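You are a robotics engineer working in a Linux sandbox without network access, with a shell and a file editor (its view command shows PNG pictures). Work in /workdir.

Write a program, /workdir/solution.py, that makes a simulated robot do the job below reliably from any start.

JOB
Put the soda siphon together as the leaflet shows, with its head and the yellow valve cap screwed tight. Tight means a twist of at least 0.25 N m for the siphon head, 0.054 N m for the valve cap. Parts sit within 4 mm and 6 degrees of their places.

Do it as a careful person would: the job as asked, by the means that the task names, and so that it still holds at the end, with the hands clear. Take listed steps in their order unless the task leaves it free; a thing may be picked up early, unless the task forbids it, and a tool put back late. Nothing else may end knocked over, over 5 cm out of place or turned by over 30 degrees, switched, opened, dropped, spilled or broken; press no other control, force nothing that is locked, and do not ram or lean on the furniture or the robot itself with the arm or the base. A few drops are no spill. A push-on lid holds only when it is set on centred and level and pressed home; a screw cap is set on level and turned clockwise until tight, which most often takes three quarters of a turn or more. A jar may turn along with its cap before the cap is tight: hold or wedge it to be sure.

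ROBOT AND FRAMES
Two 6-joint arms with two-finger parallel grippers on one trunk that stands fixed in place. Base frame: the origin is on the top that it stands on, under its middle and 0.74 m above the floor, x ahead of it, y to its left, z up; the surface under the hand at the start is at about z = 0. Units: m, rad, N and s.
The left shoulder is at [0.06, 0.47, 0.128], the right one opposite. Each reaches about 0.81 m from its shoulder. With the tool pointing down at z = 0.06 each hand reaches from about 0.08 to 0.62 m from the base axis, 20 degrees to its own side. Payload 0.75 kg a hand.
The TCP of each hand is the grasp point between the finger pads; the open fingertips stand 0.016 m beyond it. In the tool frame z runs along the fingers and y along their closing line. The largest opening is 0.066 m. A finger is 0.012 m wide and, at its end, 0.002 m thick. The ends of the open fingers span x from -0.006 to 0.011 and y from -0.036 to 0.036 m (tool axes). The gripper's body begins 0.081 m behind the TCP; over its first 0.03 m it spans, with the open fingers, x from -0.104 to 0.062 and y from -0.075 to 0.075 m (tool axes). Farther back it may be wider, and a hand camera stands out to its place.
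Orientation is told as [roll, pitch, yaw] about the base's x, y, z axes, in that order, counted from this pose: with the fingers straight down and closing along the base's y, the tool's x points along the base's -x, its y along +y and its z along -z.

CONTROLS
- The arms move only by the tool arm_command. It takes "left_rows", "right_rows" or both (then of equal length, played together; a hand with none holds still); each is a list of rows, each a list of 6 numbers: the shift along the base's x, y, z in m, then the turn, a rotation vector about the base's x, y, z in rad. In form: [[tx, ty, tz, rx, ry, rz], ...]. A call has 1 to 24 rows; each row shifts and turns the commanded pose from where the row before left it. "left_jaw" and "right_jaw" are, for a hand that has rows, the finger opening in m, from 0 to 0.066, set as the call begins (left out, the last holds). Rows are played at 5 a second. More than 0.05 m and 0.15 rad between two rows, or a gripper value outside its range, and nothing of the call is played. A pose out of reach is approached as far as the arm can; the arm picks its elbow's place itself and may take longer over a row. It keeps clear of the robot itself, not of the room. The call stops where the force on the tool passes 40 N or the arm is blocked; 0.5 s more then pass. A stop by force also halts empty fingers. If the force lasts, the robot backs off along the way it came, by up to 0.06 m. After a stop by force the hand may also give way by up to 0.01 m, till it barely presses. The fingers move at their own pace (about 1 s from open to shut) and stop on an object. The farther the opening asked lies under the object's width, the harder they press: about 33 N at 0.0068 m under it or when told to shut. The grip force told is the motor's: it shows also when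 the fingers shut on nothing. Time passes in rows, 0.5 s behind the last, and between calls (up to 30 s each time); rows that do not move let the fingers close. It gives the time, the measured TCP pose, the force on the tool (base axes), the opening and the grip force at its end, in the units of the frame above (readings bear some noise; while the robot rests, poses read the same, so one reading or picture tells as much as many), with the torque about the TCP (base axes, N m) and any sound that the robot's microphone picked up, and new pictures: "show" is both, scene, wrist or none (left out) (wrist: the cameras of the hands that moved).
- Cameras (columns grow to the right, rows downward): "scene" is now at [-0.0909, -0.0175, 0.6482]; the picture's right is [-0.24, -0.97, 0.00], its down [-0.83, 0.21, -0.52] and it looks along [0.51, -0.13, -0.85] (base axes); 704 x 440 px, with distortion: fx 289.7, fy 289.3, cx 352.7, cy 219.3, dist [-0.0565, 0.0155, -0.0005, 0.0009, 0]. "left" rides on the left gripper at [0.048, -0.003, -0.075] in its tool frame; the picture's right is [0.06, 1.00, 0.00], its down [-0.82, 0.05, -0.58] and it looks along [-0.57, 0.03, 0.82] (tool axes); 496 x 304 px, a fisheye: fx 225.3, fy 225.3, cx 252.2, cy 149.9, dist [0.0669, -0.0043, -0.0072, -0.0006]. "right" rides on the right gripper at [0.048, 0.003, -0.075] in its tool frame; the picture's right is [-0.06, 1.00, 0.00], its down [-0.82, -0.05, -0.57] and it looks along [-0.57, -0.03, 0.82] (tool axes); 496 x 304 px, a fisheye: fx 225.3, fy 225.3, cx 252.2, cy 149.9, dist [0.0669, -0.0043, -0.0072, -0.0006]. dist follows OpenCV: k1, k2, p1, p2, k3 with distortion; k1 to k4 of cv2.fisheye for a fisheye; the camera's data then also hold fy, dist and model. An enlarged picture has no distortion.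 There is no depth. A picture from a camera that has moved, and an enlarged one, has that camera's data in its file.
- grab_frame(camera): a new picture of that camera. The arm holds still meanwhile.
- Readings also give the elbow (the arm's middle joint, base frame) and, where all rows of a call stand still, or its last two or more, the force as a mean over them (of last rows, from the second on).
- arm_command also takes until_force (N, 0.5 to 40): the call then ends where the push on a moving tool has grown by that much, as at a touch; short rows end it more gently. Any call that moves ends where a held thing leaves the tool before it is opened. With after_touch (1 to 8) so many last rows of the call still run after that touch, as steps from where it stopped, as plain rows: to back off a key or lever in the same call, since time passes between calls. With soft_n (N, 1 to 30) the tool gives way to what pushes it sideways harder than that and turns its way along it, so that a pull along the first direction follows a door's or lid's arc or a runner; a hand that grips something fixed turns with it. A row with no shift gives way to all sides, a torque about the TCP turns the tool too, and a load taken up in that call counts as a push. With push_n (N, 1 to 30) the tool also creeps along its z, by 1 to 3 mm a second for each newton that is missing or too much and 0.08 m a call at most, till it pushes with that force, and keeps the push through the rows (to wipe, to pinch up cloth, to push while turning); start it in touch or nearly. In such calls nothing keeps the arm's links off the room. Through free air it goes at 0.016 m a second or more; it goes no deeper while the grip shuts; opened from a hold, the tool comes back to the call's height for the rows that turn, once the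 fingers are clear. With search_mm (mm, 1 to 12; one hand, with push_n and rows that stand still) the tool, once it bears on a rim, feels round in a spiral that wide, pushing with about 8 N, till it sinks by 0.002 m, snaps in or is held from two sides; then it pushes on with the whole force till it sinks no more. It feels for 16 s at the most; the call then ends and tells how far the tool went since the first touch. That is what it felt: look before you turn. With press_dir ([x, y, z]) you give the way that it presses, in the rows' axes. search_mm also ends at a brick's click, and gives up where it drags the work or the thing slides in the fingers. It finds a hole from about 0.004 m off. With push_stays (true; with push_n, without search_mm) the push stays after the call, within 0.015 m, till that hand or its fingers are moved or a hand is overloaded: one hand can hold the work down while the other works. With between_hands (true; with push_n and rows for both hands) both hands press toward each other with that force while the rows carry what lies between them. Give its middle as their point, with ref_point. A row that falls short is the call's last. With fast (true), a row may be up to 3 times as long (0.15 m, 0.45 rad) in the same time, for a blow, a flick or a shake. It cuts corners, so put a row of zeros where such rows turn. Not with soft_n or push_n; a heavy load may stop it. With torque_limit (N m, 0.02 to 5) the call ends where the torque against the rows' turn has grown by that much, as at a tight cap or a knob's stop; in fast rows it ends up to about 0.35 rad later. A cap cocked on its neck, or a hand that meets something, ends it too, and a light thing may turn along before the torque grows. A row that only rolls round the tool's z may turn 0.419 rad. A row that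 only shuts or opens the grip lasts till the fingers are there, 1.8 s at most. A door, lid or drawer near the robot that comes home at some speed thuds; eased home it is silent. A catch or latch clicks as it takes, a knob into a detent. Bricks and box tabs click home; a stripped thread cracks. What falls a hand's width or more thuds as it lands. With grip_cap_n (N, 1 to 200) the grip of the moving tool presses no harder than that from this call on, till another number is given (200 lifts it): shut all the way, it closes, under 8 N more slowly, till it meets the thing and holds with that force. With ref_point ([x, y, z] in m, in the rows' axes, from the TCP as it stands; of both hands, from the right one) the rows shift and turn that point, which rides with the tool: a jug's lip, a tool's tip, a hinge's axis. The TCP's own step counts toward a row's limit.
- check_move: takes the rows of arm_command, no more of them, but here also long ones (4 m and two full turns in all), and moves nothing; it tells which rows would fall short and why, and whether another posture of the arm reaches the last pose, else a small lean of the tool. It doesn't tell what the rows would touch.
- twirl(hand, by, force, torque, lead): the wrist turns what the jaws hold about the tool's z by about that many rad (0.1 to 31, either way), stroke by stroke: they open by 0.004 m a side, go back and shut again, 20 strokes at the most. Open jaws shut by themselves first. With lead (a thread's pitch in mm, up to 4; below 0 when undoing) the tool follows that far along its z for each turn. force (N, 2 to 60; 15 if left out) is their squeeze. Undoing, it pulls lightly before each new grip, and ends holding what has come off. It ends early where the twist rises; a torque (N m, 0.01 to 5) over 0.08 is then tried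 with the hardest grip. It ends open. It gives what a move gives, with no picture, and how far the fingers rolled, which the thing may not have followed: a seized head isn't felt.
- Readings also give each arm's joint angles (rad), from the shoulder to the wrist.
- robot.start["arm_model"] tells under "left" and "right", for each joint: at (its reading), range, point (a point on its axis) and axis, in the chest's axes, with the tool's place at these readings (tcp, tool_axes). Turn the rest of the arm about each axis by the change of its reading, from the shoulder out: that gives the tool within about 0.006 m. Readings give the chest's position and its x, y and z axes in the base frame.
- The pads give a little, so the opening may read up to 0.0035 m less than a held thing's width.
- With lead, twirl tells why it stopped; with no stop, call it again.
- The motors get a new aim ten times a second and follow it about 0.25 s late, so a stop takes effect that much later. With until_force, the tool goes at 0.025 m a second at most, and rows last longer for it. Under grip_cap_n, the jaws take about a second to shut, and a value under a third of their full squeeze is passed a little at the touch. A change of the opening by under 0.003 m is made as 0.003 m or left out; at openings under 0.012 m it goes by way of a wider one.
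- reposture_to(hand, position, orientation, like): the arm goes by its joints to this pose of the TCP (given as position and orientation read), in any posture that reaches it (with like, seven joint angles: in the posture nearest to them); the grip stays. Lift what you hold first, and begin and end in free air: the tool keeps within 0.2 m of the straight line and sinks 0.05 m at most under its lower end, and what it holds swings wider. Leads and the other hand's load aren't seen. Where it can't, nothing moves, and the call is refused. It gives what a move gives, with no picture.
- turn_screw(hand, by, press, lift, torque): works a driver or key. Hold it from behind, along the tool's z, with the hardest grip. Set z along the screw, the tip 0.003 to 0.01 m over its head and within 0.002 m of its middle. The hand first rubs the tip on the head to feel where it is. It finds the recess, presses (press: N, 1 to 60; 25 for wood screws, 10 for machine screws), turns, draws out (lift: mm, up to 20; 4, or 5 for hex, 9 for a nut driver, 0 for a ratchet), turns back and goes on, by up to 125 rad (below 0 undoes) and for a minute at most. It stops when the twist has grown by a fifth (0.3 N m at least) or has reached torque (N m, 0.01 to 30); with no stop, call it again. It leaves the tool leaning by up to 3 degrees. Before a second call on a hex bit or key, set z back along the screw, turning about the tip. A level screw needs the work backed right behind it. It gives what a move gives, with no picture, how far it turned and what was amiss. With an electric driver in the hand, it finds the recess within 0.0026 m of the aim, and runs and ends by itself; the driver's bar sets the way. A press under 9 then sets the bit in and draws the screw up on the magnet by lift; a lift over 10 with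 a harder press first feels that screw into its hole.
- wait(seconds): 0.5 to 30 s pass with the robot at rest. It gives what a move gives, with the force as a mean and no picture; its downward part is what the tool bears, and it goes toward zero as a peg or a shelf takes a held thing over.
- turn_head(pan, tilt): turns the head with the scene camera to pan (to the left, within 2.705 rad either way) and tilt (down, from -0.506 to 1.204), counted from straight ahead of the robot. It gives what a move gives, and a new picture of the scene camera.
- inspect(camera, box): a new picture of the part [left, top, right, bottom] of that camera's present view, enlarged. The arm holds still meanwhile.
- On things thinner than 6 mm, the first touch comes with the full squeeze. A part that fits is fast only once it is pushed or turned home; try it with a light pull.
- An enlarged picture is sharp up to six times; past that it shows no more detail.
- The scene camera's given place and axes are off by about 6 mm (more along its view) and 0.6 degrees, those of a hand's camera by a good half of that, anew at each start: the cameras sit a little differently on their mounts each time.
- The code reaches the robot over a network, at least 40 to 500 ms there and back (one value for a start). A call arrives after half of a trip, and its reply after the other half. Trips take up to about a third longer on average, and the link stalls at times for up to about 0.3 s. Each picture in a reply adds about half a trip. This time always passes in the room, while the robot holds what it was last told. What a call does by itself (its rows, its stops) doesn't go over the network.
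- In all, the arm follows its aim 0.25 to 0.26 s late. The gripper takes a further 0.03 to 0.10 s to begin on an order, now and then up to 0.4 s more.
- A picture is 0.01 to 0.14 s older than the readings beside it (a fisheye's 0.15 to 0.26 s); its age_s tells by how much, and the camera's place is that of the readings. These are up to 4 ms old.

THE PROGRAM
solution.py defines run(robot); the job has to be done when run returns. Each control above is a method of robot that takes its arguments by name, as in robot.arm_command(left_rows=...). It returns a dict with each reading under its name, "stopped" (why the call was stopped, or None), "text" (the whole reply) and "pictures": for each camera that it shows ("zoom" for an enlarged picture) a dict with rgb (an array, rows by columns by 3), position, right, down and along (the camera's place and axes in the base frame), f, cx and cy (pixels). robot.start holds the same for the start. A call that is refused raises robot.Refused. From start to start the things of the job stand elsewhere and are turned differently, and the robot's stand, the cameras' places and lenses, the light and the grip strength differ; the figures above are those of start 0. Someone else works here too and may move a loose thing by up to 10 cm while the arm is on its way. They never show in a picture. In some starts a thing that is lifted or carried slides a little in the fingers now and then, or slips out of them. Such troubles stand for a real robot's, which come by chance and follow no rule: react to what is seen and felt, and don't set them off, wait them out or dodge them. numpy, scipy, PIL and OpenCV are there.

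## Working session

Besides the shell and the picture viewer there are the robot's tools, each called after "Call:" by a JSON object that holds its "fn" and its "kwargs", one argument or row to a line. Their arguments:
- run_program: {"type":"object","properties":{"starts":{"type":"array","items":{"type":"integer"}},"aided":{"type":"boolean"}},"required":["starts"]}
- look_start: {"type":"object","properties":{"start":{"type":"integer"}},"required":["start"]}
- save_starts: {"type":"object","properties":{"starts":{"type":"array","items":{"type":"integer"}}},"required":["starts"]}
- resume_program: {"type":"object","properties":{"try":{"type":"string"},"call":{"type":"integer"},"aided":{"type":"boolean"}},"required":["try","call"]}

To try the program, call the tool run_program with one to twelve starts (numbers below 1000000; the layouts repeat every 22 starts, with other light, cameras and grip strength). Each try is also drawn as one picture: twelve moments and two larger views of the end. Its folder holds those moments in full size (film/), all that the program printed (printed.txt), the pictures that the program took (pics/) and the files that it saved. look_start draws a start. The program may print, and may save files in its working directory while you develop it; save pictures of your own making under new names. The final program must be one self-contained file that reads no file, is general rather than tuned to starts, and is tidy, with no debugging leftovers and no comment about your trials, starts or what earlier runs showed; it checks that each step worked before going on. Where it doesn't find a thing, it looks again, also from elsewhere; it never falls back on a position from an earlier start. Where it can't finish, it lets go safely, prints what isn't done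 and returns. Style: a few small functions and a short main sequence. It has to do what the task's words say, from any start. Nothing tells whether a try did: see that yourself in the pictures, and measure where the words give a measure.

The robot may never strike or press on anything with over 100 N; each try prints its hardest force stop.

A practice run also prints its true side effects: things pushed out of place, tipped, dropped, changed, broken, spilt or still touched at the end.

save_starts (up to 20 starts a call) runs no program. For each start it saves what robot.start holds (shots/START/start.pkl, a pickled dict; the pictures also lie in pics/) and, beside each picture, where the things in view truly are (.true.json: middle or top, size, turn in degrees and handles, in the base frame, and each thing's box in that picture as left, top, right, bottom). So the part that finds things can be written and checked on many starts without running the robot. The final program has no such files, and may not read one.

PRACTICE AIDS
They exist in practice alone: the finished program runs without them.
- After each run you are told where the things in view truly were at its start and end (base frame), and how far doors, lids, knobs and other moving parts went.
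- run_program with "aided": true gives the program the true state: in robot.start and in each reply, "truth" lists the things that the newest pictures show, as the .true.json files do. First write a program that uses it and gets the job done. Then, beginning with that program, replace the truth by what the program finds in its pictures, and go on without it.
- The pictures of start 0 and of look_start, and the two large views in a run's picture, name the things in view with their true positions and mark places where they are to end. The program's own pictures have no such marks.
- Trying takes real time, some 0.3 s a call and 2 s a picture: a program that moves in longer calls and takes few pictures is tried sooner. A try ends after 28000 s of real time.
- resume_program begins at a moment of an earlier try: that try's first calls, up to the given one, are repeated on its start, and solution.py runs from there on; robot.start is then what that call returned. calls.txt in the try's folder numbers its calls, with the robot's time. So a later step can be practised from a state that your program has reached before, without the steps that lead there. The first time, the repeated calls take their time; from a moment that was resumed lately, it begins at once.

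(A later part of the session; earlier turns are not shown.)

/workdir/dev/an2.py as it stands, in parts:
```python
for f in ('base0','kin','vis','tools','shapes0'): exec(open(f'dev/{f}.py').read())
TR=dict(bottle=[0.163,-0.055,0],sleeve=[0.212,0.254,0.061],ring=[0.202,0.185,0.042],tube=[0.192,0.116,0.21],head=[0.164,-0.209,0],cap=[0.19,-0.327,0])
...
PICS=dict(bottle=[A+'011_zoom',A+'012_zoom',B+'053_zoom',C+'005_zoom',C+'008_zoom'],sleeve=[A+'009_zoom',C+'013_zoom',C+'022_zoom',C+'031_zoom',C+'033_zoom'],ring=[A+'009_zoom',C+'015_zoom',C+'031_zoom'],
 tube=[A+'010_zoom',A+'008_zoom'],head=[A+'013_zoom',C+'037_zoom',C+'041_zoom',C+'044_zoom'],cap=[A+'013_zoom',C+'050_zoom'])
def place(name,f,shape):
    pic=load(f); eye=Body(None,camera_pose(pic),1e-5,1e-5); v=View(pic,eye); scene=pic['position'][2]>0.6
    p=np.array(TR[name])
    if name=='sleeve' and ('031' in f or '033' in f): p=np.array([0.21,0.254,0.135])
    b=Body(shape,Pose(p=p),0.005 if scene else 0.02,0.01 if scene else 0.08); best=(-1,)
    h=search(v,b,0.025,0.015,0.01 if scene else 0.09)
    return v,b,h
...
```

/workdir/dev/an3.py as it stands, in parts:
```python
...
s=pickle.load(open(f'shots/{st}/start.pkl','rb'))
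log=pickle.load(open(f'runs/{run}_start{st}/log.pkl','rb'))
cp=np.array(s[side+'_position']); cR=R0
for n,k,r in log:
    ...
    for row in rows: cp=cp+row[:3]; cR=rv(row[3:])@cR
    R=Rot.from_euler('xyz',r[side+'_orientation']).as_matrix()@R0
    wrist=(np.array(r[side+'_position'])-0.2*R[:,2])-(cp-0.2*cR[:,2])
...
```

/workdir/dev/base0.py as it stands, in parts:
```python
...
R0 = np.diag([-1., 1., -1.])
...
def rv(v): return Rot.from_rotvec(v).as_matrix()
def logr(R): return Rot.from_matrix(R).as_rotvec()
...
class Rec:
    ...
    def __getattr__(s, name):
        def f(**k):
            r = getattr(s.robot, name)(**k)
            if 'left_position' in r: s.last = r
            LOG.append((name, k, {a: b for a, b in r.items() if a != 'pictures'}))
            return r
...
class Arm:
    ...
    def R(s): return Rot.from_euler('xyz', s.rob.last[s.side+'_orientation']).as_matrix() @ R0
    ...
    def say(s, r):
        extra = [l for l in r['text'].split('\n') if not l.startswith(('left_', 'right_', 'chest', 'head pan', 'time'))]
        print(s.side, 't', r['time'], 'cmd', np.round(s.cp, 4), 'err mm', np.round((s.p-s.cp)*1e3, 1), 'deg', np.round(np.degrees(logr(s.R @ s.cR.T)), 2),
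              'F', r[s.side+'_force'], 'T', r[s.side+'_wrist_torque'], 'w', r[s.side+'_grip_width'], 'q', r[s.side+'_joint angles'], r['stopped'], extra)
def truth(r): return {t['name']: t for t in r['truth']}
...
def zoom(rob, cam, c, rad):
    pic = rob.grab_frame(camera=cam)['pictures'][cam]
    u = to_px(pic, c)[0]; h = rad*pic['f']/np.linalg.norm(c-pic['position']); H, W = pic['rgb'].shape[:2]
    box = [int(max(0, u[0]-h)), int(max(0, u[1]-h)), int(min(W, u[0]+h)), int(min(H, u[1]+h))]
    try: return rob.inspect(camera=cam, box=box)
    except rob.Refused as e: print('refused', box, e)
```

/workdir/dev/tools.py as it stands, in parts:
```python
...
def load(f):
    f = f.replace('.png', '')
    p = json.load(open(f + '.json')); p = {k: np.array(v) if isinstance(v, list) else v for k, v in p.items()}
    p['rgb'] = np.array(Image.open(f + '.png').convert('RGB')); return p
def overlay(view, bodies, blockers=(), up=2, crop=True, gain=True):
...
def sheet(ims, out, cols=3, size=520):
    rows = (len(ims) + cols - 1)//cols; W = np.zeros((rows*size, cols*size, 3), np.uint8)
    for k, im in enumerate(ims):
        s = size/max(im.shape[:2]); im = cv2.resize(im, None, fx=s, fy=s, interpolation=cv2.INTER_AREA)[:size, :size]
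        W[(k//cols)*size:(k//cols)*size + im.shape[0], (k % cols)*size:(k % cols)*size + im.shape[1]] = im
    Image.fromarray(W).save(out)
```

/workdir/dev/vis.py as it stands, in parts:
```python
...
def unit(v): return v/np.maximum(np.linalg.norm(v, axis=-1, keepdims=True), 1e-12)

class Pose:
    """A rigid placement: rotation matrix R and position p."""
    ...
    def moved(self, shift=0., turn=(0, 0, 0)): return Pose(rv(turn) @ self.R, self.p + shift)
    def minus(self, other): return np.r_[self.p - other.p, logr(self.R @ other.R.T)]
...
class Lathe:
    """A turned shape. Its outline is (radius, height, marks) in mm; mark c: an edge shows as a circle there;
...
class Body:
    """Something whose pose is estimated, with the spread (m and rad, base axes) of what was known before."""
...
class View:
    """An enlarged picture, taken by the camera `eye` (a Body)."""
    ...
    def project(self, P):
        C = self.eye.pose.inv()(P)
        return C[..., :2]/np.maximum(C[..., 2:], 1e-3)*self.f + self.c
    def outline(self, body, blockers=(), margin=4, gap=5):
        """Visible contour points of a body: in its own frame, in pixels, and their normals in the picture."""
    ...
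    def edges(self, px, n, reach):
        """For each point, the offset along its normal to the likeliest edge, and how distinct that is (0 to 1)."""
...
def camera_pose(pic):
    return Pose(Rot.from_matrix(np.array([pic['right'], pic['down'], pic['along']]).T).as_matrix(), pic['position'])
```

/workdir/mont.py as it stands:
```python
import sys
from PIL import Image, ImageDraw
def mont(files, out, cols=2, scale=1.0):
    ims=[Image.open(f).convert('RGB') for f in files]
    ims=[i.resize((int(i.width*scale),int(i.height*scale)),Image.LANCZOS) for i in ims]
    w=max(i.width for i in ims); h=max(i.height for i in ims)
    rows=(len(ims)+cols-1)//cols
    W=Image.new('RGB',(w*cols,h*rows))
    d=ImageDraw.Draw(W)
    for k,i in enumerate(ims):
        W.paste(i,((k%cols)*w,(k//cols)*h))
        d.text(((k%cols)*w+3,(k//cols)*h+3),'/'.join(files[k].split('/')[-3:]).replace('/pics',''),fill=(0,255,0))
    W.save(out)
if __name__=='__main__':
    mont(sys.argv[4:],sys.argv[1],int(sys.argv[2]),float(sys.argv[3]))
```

View /workdir/v/a.png

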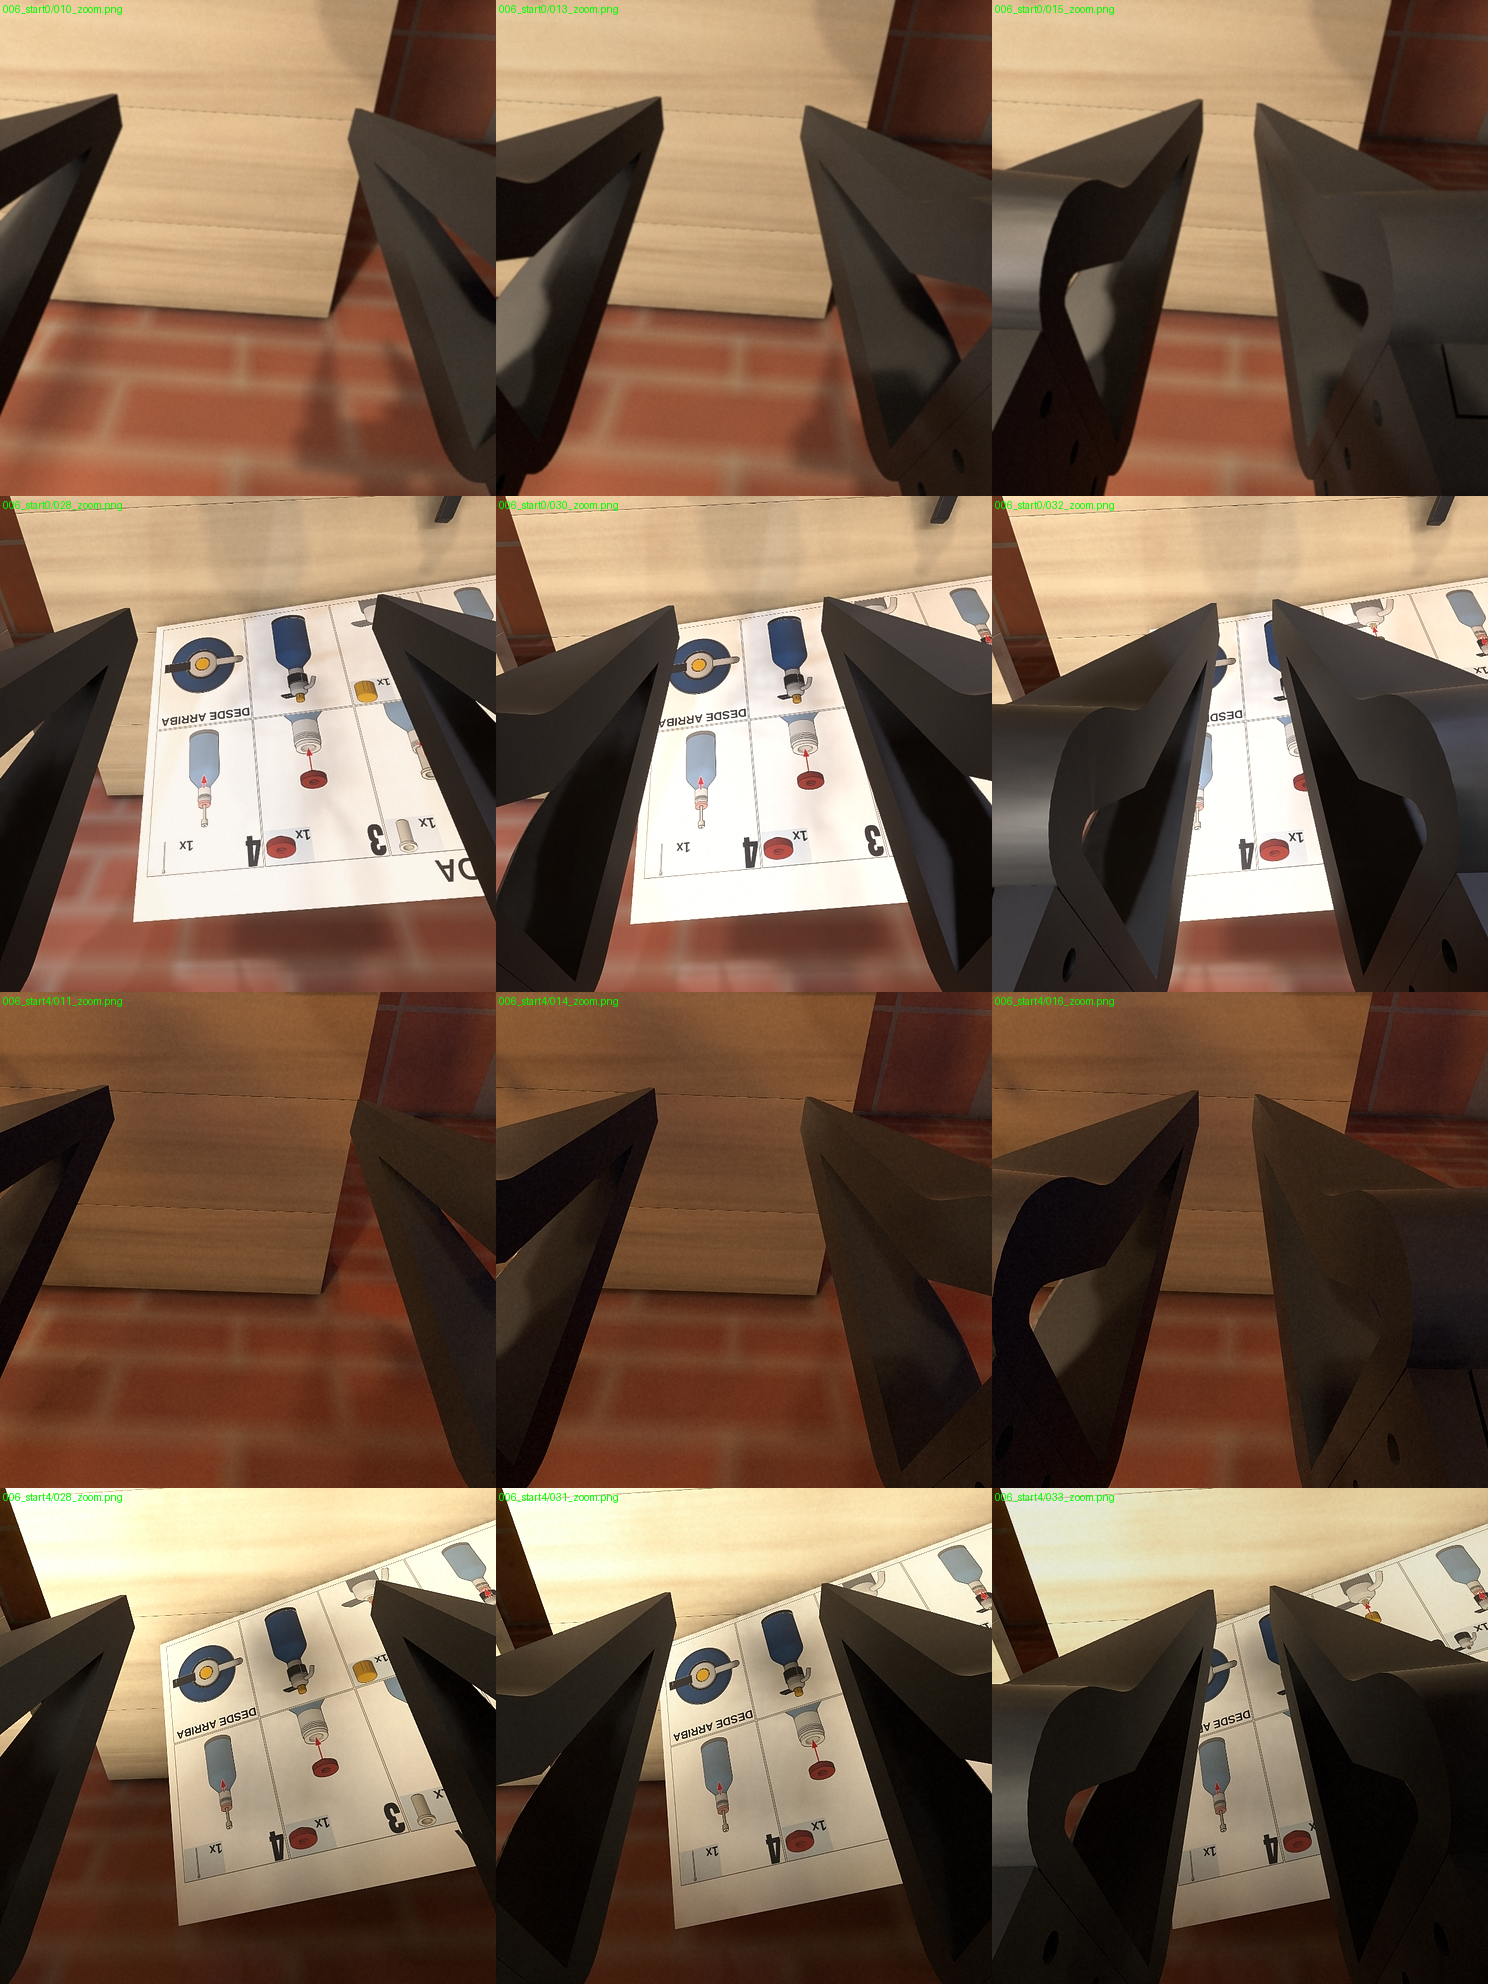

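```bash
cd /workdir; cat > dev/fingerfit.py <<'EOF'
for f in ('base0','kin','vis','tools'): exec(open(f'dev/{f}.py').read())
class Wire:
    def __init__(s,V,w): s.V,s.w=V,w
    def contains(s,P): return np.zeros(P.shape[:-1],bool)
    def contour(s,eye,gap):
        P,T,I=[],[],[]
        for sg in (1,-1):
            V=(s.V/1e3+[0,s.w/2,0])*[1,sg,1]
            for i in (0,2,3):
                n=(30,0,8,40)[i]; t=(np.arange(n)+.5)/n*.9+.05
                P.append(V[i]+t[:,None]*(V[i+1]-V[i])); T.append(np.tile(unit(V[i+1]-V[i]),(n,1))); I.append(np.c_[i+0*t,t,sg+0*t])
        s.index=np.vstack(I); return np.vstack(P),np.vstack(T)
V=np.array([[14,30,-25],[6,2,16],[6,0,16],[-6,0,16],[-16,0,-45.]])
groups=[]
for d in sorted(glob.glob('runs/006_start*')):
    log=pickle.load(open(d+'/log.pkl','rb')); fs=sorted(glob.glob(d+'/pics/*zoom.png')); j=0; last=None; G={'left':[], 'right':[]}
    for n,k,r in log:
        if 'left_position' in r: last=r
        if n=='inspect':
            side=k['camera']; pic=load(fs[j]); j+=1
            tool=Pose(Rot.from_euler('xyz',last[side+'_orientation']).as_matrix()@R0,last[side+'_position'])
            G[side].append((pic,last[side+'_grip_width'],tool.inv()@camera_pose(pic)))
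    for side in G:
        eye=Body(None,G[side][0][2],0.003,0.007); eye.side=side; eye.d=d
        groups.append((eye,[(View(p,eye),w) for p,w,_ in G[side]]))
print([w for v,w in groups[0][1]],[w for v,w in groups[5][1]])
for side in ('left','right'):
    a=np.array([np.r_[e.prior.p*1e3,logr(e.prior.R)] for e,_ in groups if e.side==side]); print(side,a.mean(0),a.std(0))
V0=V.copy(); SG=np.array([[5,5,.01],[3,1,.3],[3,.5,.3],[3,.5,.3],[5,3,.01]]).ravel()
for reach in (40,40,30,30,20,20,12,12,8,8,5,5,3,3,2,2):
    N=15+6*len(groups); H=np.zeros((N,N)); g=np.zeros(N); H[:15,:15]=np.diag(SG**-2.); g[:15]=(V0-V).ravel()/SG**2; hs=[]
    for k,(eye,vs) in enumerate(groups):
        sl=slice(15+6*k,21+6*k); H[sl,sl]+=np.diag(eye.spread**-2); g[sl]+=eye.prior.minus(eye.pose)/eye.spread**2
        for v,w in vs:
            b=Body(Wire(V,w),Pose()); P,px,n=v.outline(b); idx=b.shape.index[v.ok]; off,clear=v.edges(px,n,reach)
            C=eye.pose.inv()(P); a=np.c_[n,-(n*C[:,:2]).sum(1)/C[:,2]]*v.f/C[:,2:]@eye.pose.R.T
            J=np.zeros((len(P),N)); J[:,sl]=-np.c_[a,np.cross(P-eye.pose.p,a)]
            for m,(i,t,sg) in enumerate(idx):
                i=int(i); J[m,3*i:3*i+3]+=a[m]*[1,sg,1]*(1-t)/1e3; J[m,3*i+3:3*i+6]+=a[m]*[1,sg,1]*t/1e3
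            wt=clear/(1+(off/(0.5*reach))**2)**2; H+=J.T@(J*wt[:,None]); g+=J.T@(wt*off); hs.append(np.mean((abs(off)<1)&(clear>.2)))
    st=np.linalg.solve(H,g); V=V+st[:15].reshape(5,3)
    for k,(eye,vs) in enumerate(groups): eye.pose=eye.pose.moved(st[15+6*k:18+6*k],st[18+6*k:21+6*k])
print(V.round(2), np.round(hs,1))
for eye,vs in groups: print(eye.d[-8:],eye.side,(eye.pose.minus(eye.prior)*[1e3,1e3,1e3,57.3,57.3,57.3]).round(2))
sheet([overlay(v,[Body(Wire(V,w),Pose())],crop=False) for e,vs in groups[:1]+groups[3:4] for v,w in vs],'v/a.png',3,440)
EOF
python3 dev/fingerfit.py
```

```text
[0.066, 0.0401, 0.0149] [0.0659, 0.0402, 0.0148]
left [ 48.012   -2.8669 -75.0622  -0.4904  -0.4612   1.46  ] [0.1955 0.3412 0.1547 0.0009 0.0012 0.001 ]
right [ 48.0603   3.1793 -74.6977  -0.4691  -0.4973   1.575 ] [1.0205 0.673  0.2156 0.0013 0.0012 0.001 ]
[[ 17.    19.98 -25.  ]
 [  8.96   1.55  15.99]
 [  5.97  -0.06  16.04]
 [ -0.99  -0.09  15.95]
 [-23.33   6.17 -45.  ]] [1.  1.  1.  1.  1.  0.9 1.  1.  1.  1.  1.  1.  1.  1.  1.  1.  1.  0.9 1.  1.  1.  1.  1.  0.9 1.  1.  1.  1.  1.  0.9 1.  1.  1.  1.  1.  0.9 1.  1.  1.  1.  1.  1.  1.  1.  1.  1.  1.  1.  1.
 1.  1.  1.  1.  1.  1.  1.  1.  1.  1.  1.  1.  1.  1.  1.  1.  1.  1.  1.  1.  1.  1.  1. ]
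6_start0 left [ 1.68  3.06 -1.62 -0.23  0.   -0.28]
6_start0 right [ 1.63 -1.73  2.26 -0.01  0.22 -0.23]
6_start1 left [ 1.58  1.89 -2.   -0.42  0.04 -0.05]
6_start1 right [-0.77  5.27 -8.43  0.33  0.26 -0.12]
_start10 left [-2.15 -1.76  7.54 -0.34 -0.03 -0.4 ]
_start10 right [ 2.07  0.39 -3.29  0.1  -0.23  0.4 ]
_start11 left [ 2.4  -0.27 -0.19 -0.3  -0.01 -0.56]
_start11 right [-2.9  -2.78  4.68  0.53 -0.05  0.38]
_start12 left [-0.7  -3.09 -3.29 -0.32 -0.06 -0.02]
_start12 right [-0.75 -1.78 -0.78  0.14 -0.   -0.13]
6_start2 left [ 2.18  2.82  1.05 -0.18 -0.18 -0.17]
6_start2 right [ 0.83 -0.34  3.05  0.01  0.08  0.18]
6_start4 left [-0.98  3.    2.09 -0.26  0.25 -0.13]
6_start4 right [-1.74 -1.08  1.89  0.26  0.14  0.07]
6_start5 left [-3.07 -0.18 -2.86 -0.22 -0.28 -0.01]
6_start5 right [ 0.41  1.67 -1.97 -0.11 -0.29  0.45]
6_start6 left [ 0.74  0.21  0.15  0.35 -0.05 -0.17]
6_start6 right [-0.39  2.26  0.17  0.31 -0.02 -0.03]
6_start7 left [-0.92  0.43 -0.63 -0.14  0.01  0.08]
6_start7 right [-1.35 -1.79  1.09  0.43  0.38  0.11]
6_start8 left [-1.38 -3.43  0.04  0.15 -0.09  0.09]
6_start8 right [ 0.88  0.63 -0.94  0.23 -0.13  0.04]
6_start9 left [-3.92  4.75  6.01 -0.07  0.14 -0.14]
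6_start9 right [ 0.26  1.33 -1.87  0.03 -0.29  0.05]
```

View /workdir/v/a.png

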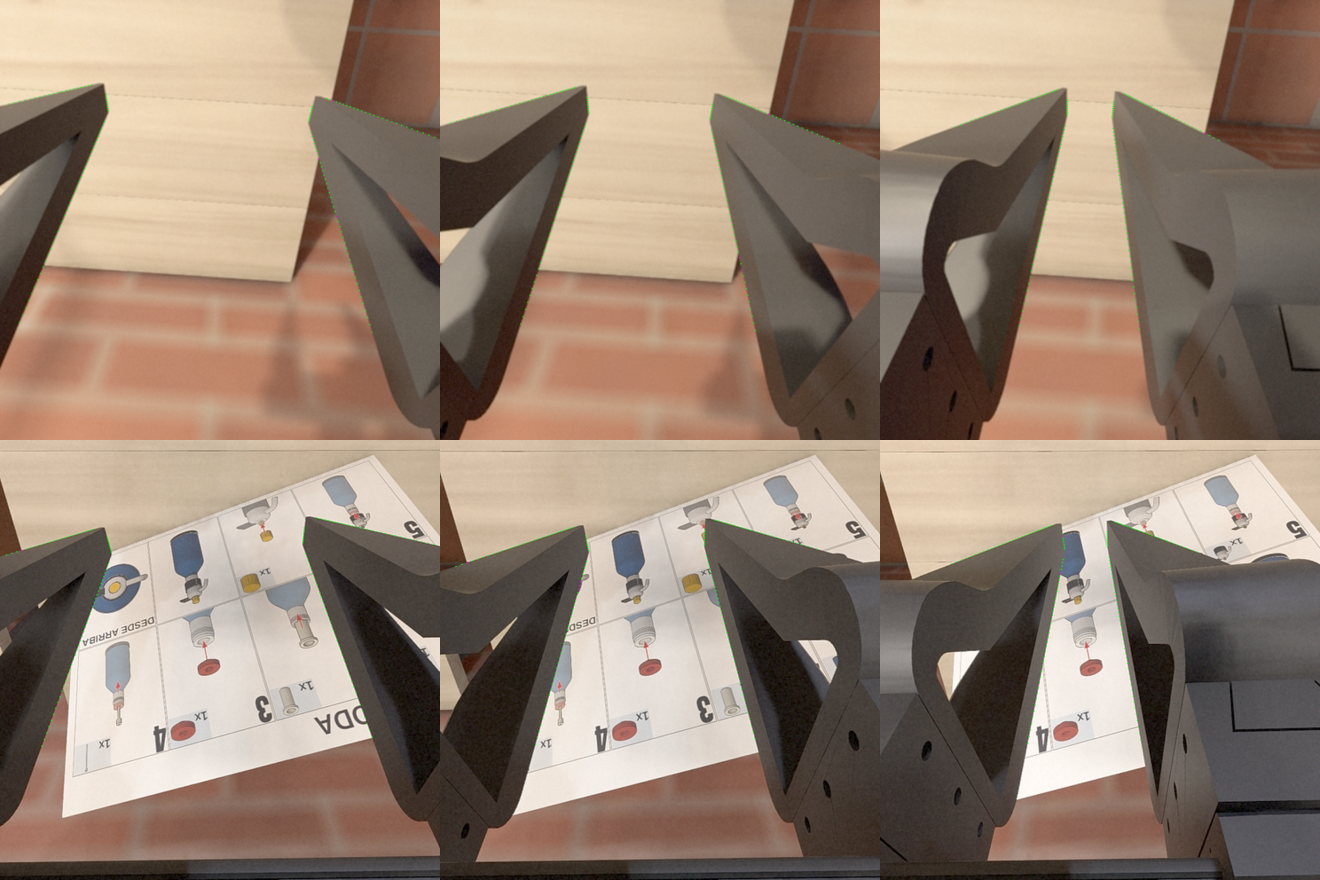

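```bash
cd /workdir
python3 mont.py v/a.png 2 1 $(for i in 0 4 6 7 9 10; do ls runs/006_start$i/pics/*scene.png | tail -1; done)
```

```text
(no output)
```

View /workdir/v/a.png

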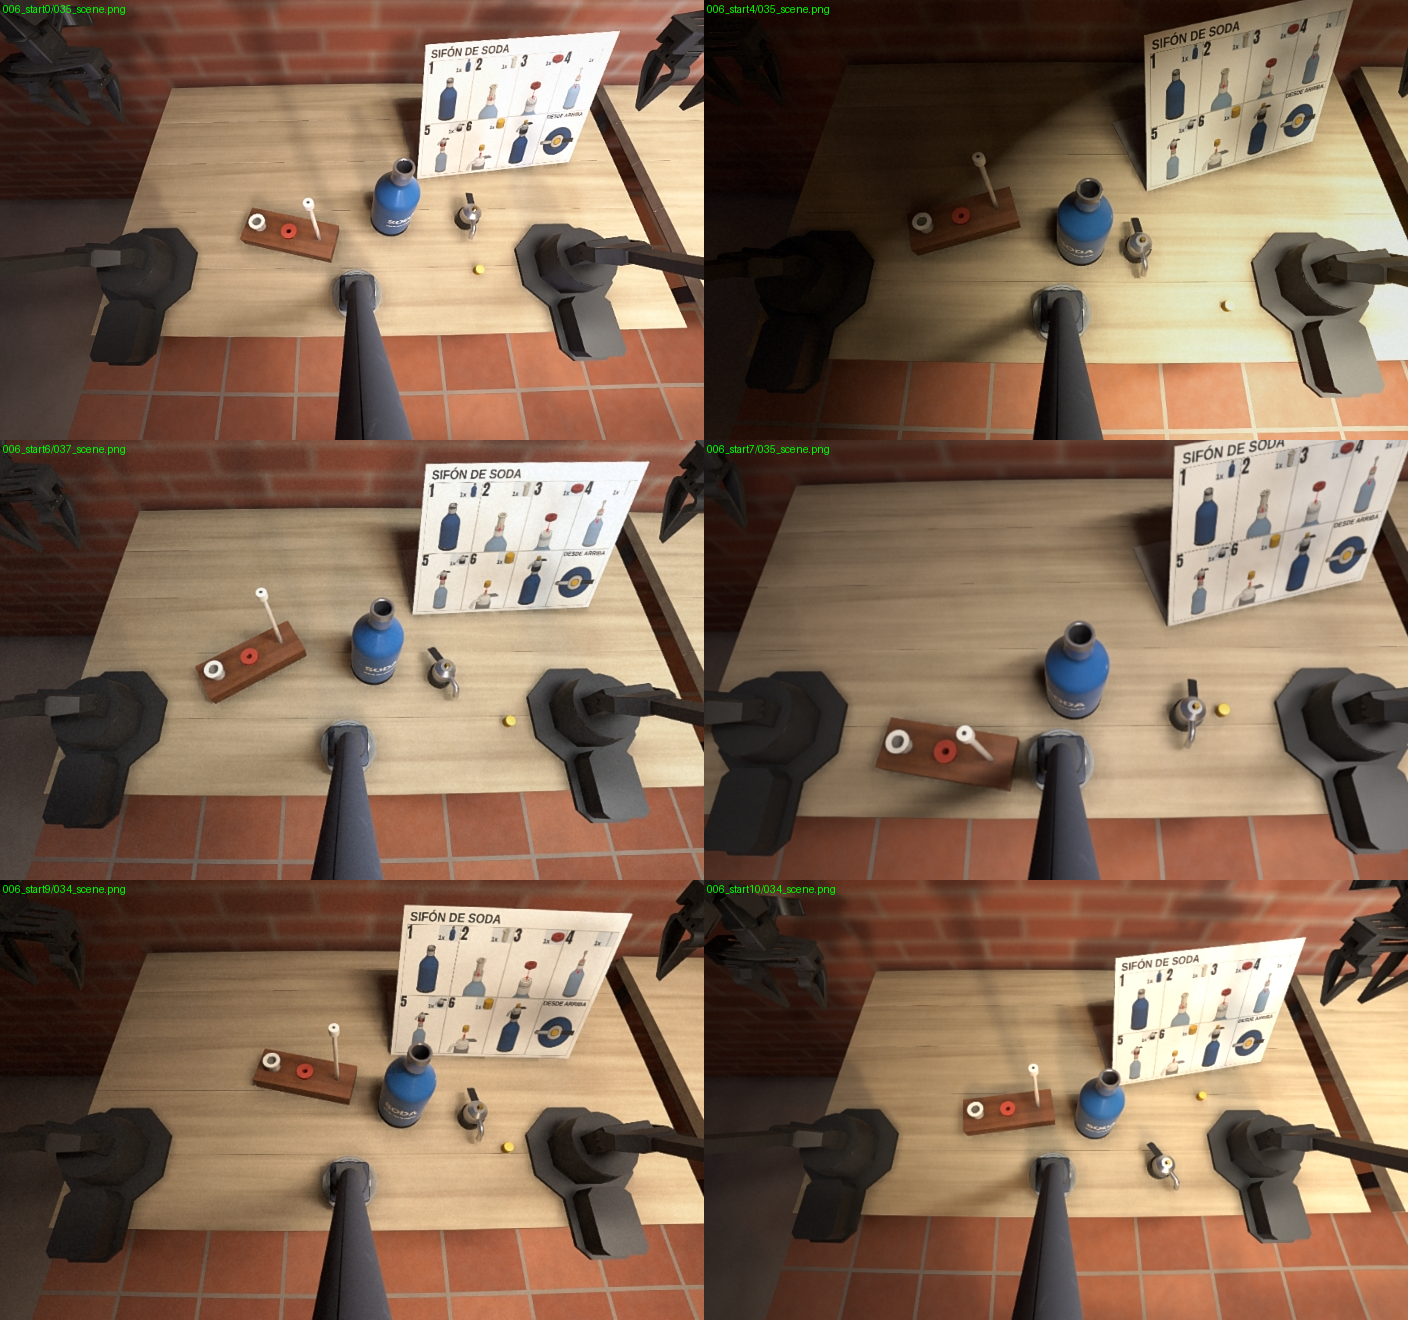

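```bash
cd /workdir; cat > dev/an4.py <<'EOF'
exec(open('dev/an2.py').read().split("if __name__")[0])
def ray(pic,u,v):
    x=cv2.undistortPoints(np.array([[[u,v]]],float),np.array([[pic['f'],0,pic['cx']],[0,pic.get('fy',pic['f']),pic['cy']],[0,0,1]]),pic.get('dist',np.zeros(5)))[0,0]
    return x[0]*pic['right']+x[1]*pic['down']+pic['along']
pic=load('runs/006_start0/pics/035_scene')
for u,v in ((357,293),(333,293),(382,293),(515,258),(421,178),(568,162),(170,89),(92,335),(686,327)):
    d=ray(pic,u,v); print(u,v,pic['position']-d*pic['position'][2]/d[2])
print(pic['position'])
# head yaw frame: triangulate lever/spout points
OUT['head']=[(0,20,''),(19,20,''),(19,0,''),(24.8,0,'cs'),(24.8,29,'c'),(21.5,29,'cs'),(21.5,46,'s'),(20.2,52,'c'),(11,60,'c'),(4.9,60,'s'),(4.9,69,''),(3.9,71,'c'),(0,71,'')]
ims=[]
for f in PICS['head']:
    v,b,h=place('head',f,Lathe(OUT['head']))
    R=b.pose.R@rv([0,0,np.radians(-104+90)]); im=(255*(v.rgb/255)**.6).astype(np.uint8); im=cv2.resize(im,None,fx=2,fy=2)
    for x in range(-70,71,10):
        for z in range(20,71,10):
            p=v.project(b.pose.p+R@[x/1e3,0,z/1e3]); cv2.circle(im,tuple((p*2+.5).astype(int)),3,(255,0,0) if z==50 else (0,0,255) if x in(-50,0,50) else (0,200,0),-1)
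    ims.append(im)
sheet(ims,'v/a.png',2,700)
EOF
python3 dev/an4.py
```

```text
357 293 [ 0.0121 -0.0095  0.    ]
333 293 [0.012  0.0428 0.    ]
382 293 [ 0.012 -0.064  0.   ]
515 258 [ 0.0894 -0.3764  0.    ]
421 178 [ 0.3057 -0.1775  0.    ]
568 162 [ 0.3597 -0.5893  0.    ]
170 89 [0.6386 0.5753 0.    ]
92 335 [-0.0824  0.5563  0.    ]
686 327 [-0.0685 -0.7205  0.    ]
[-0.098  -0.0001  0.6397]
```

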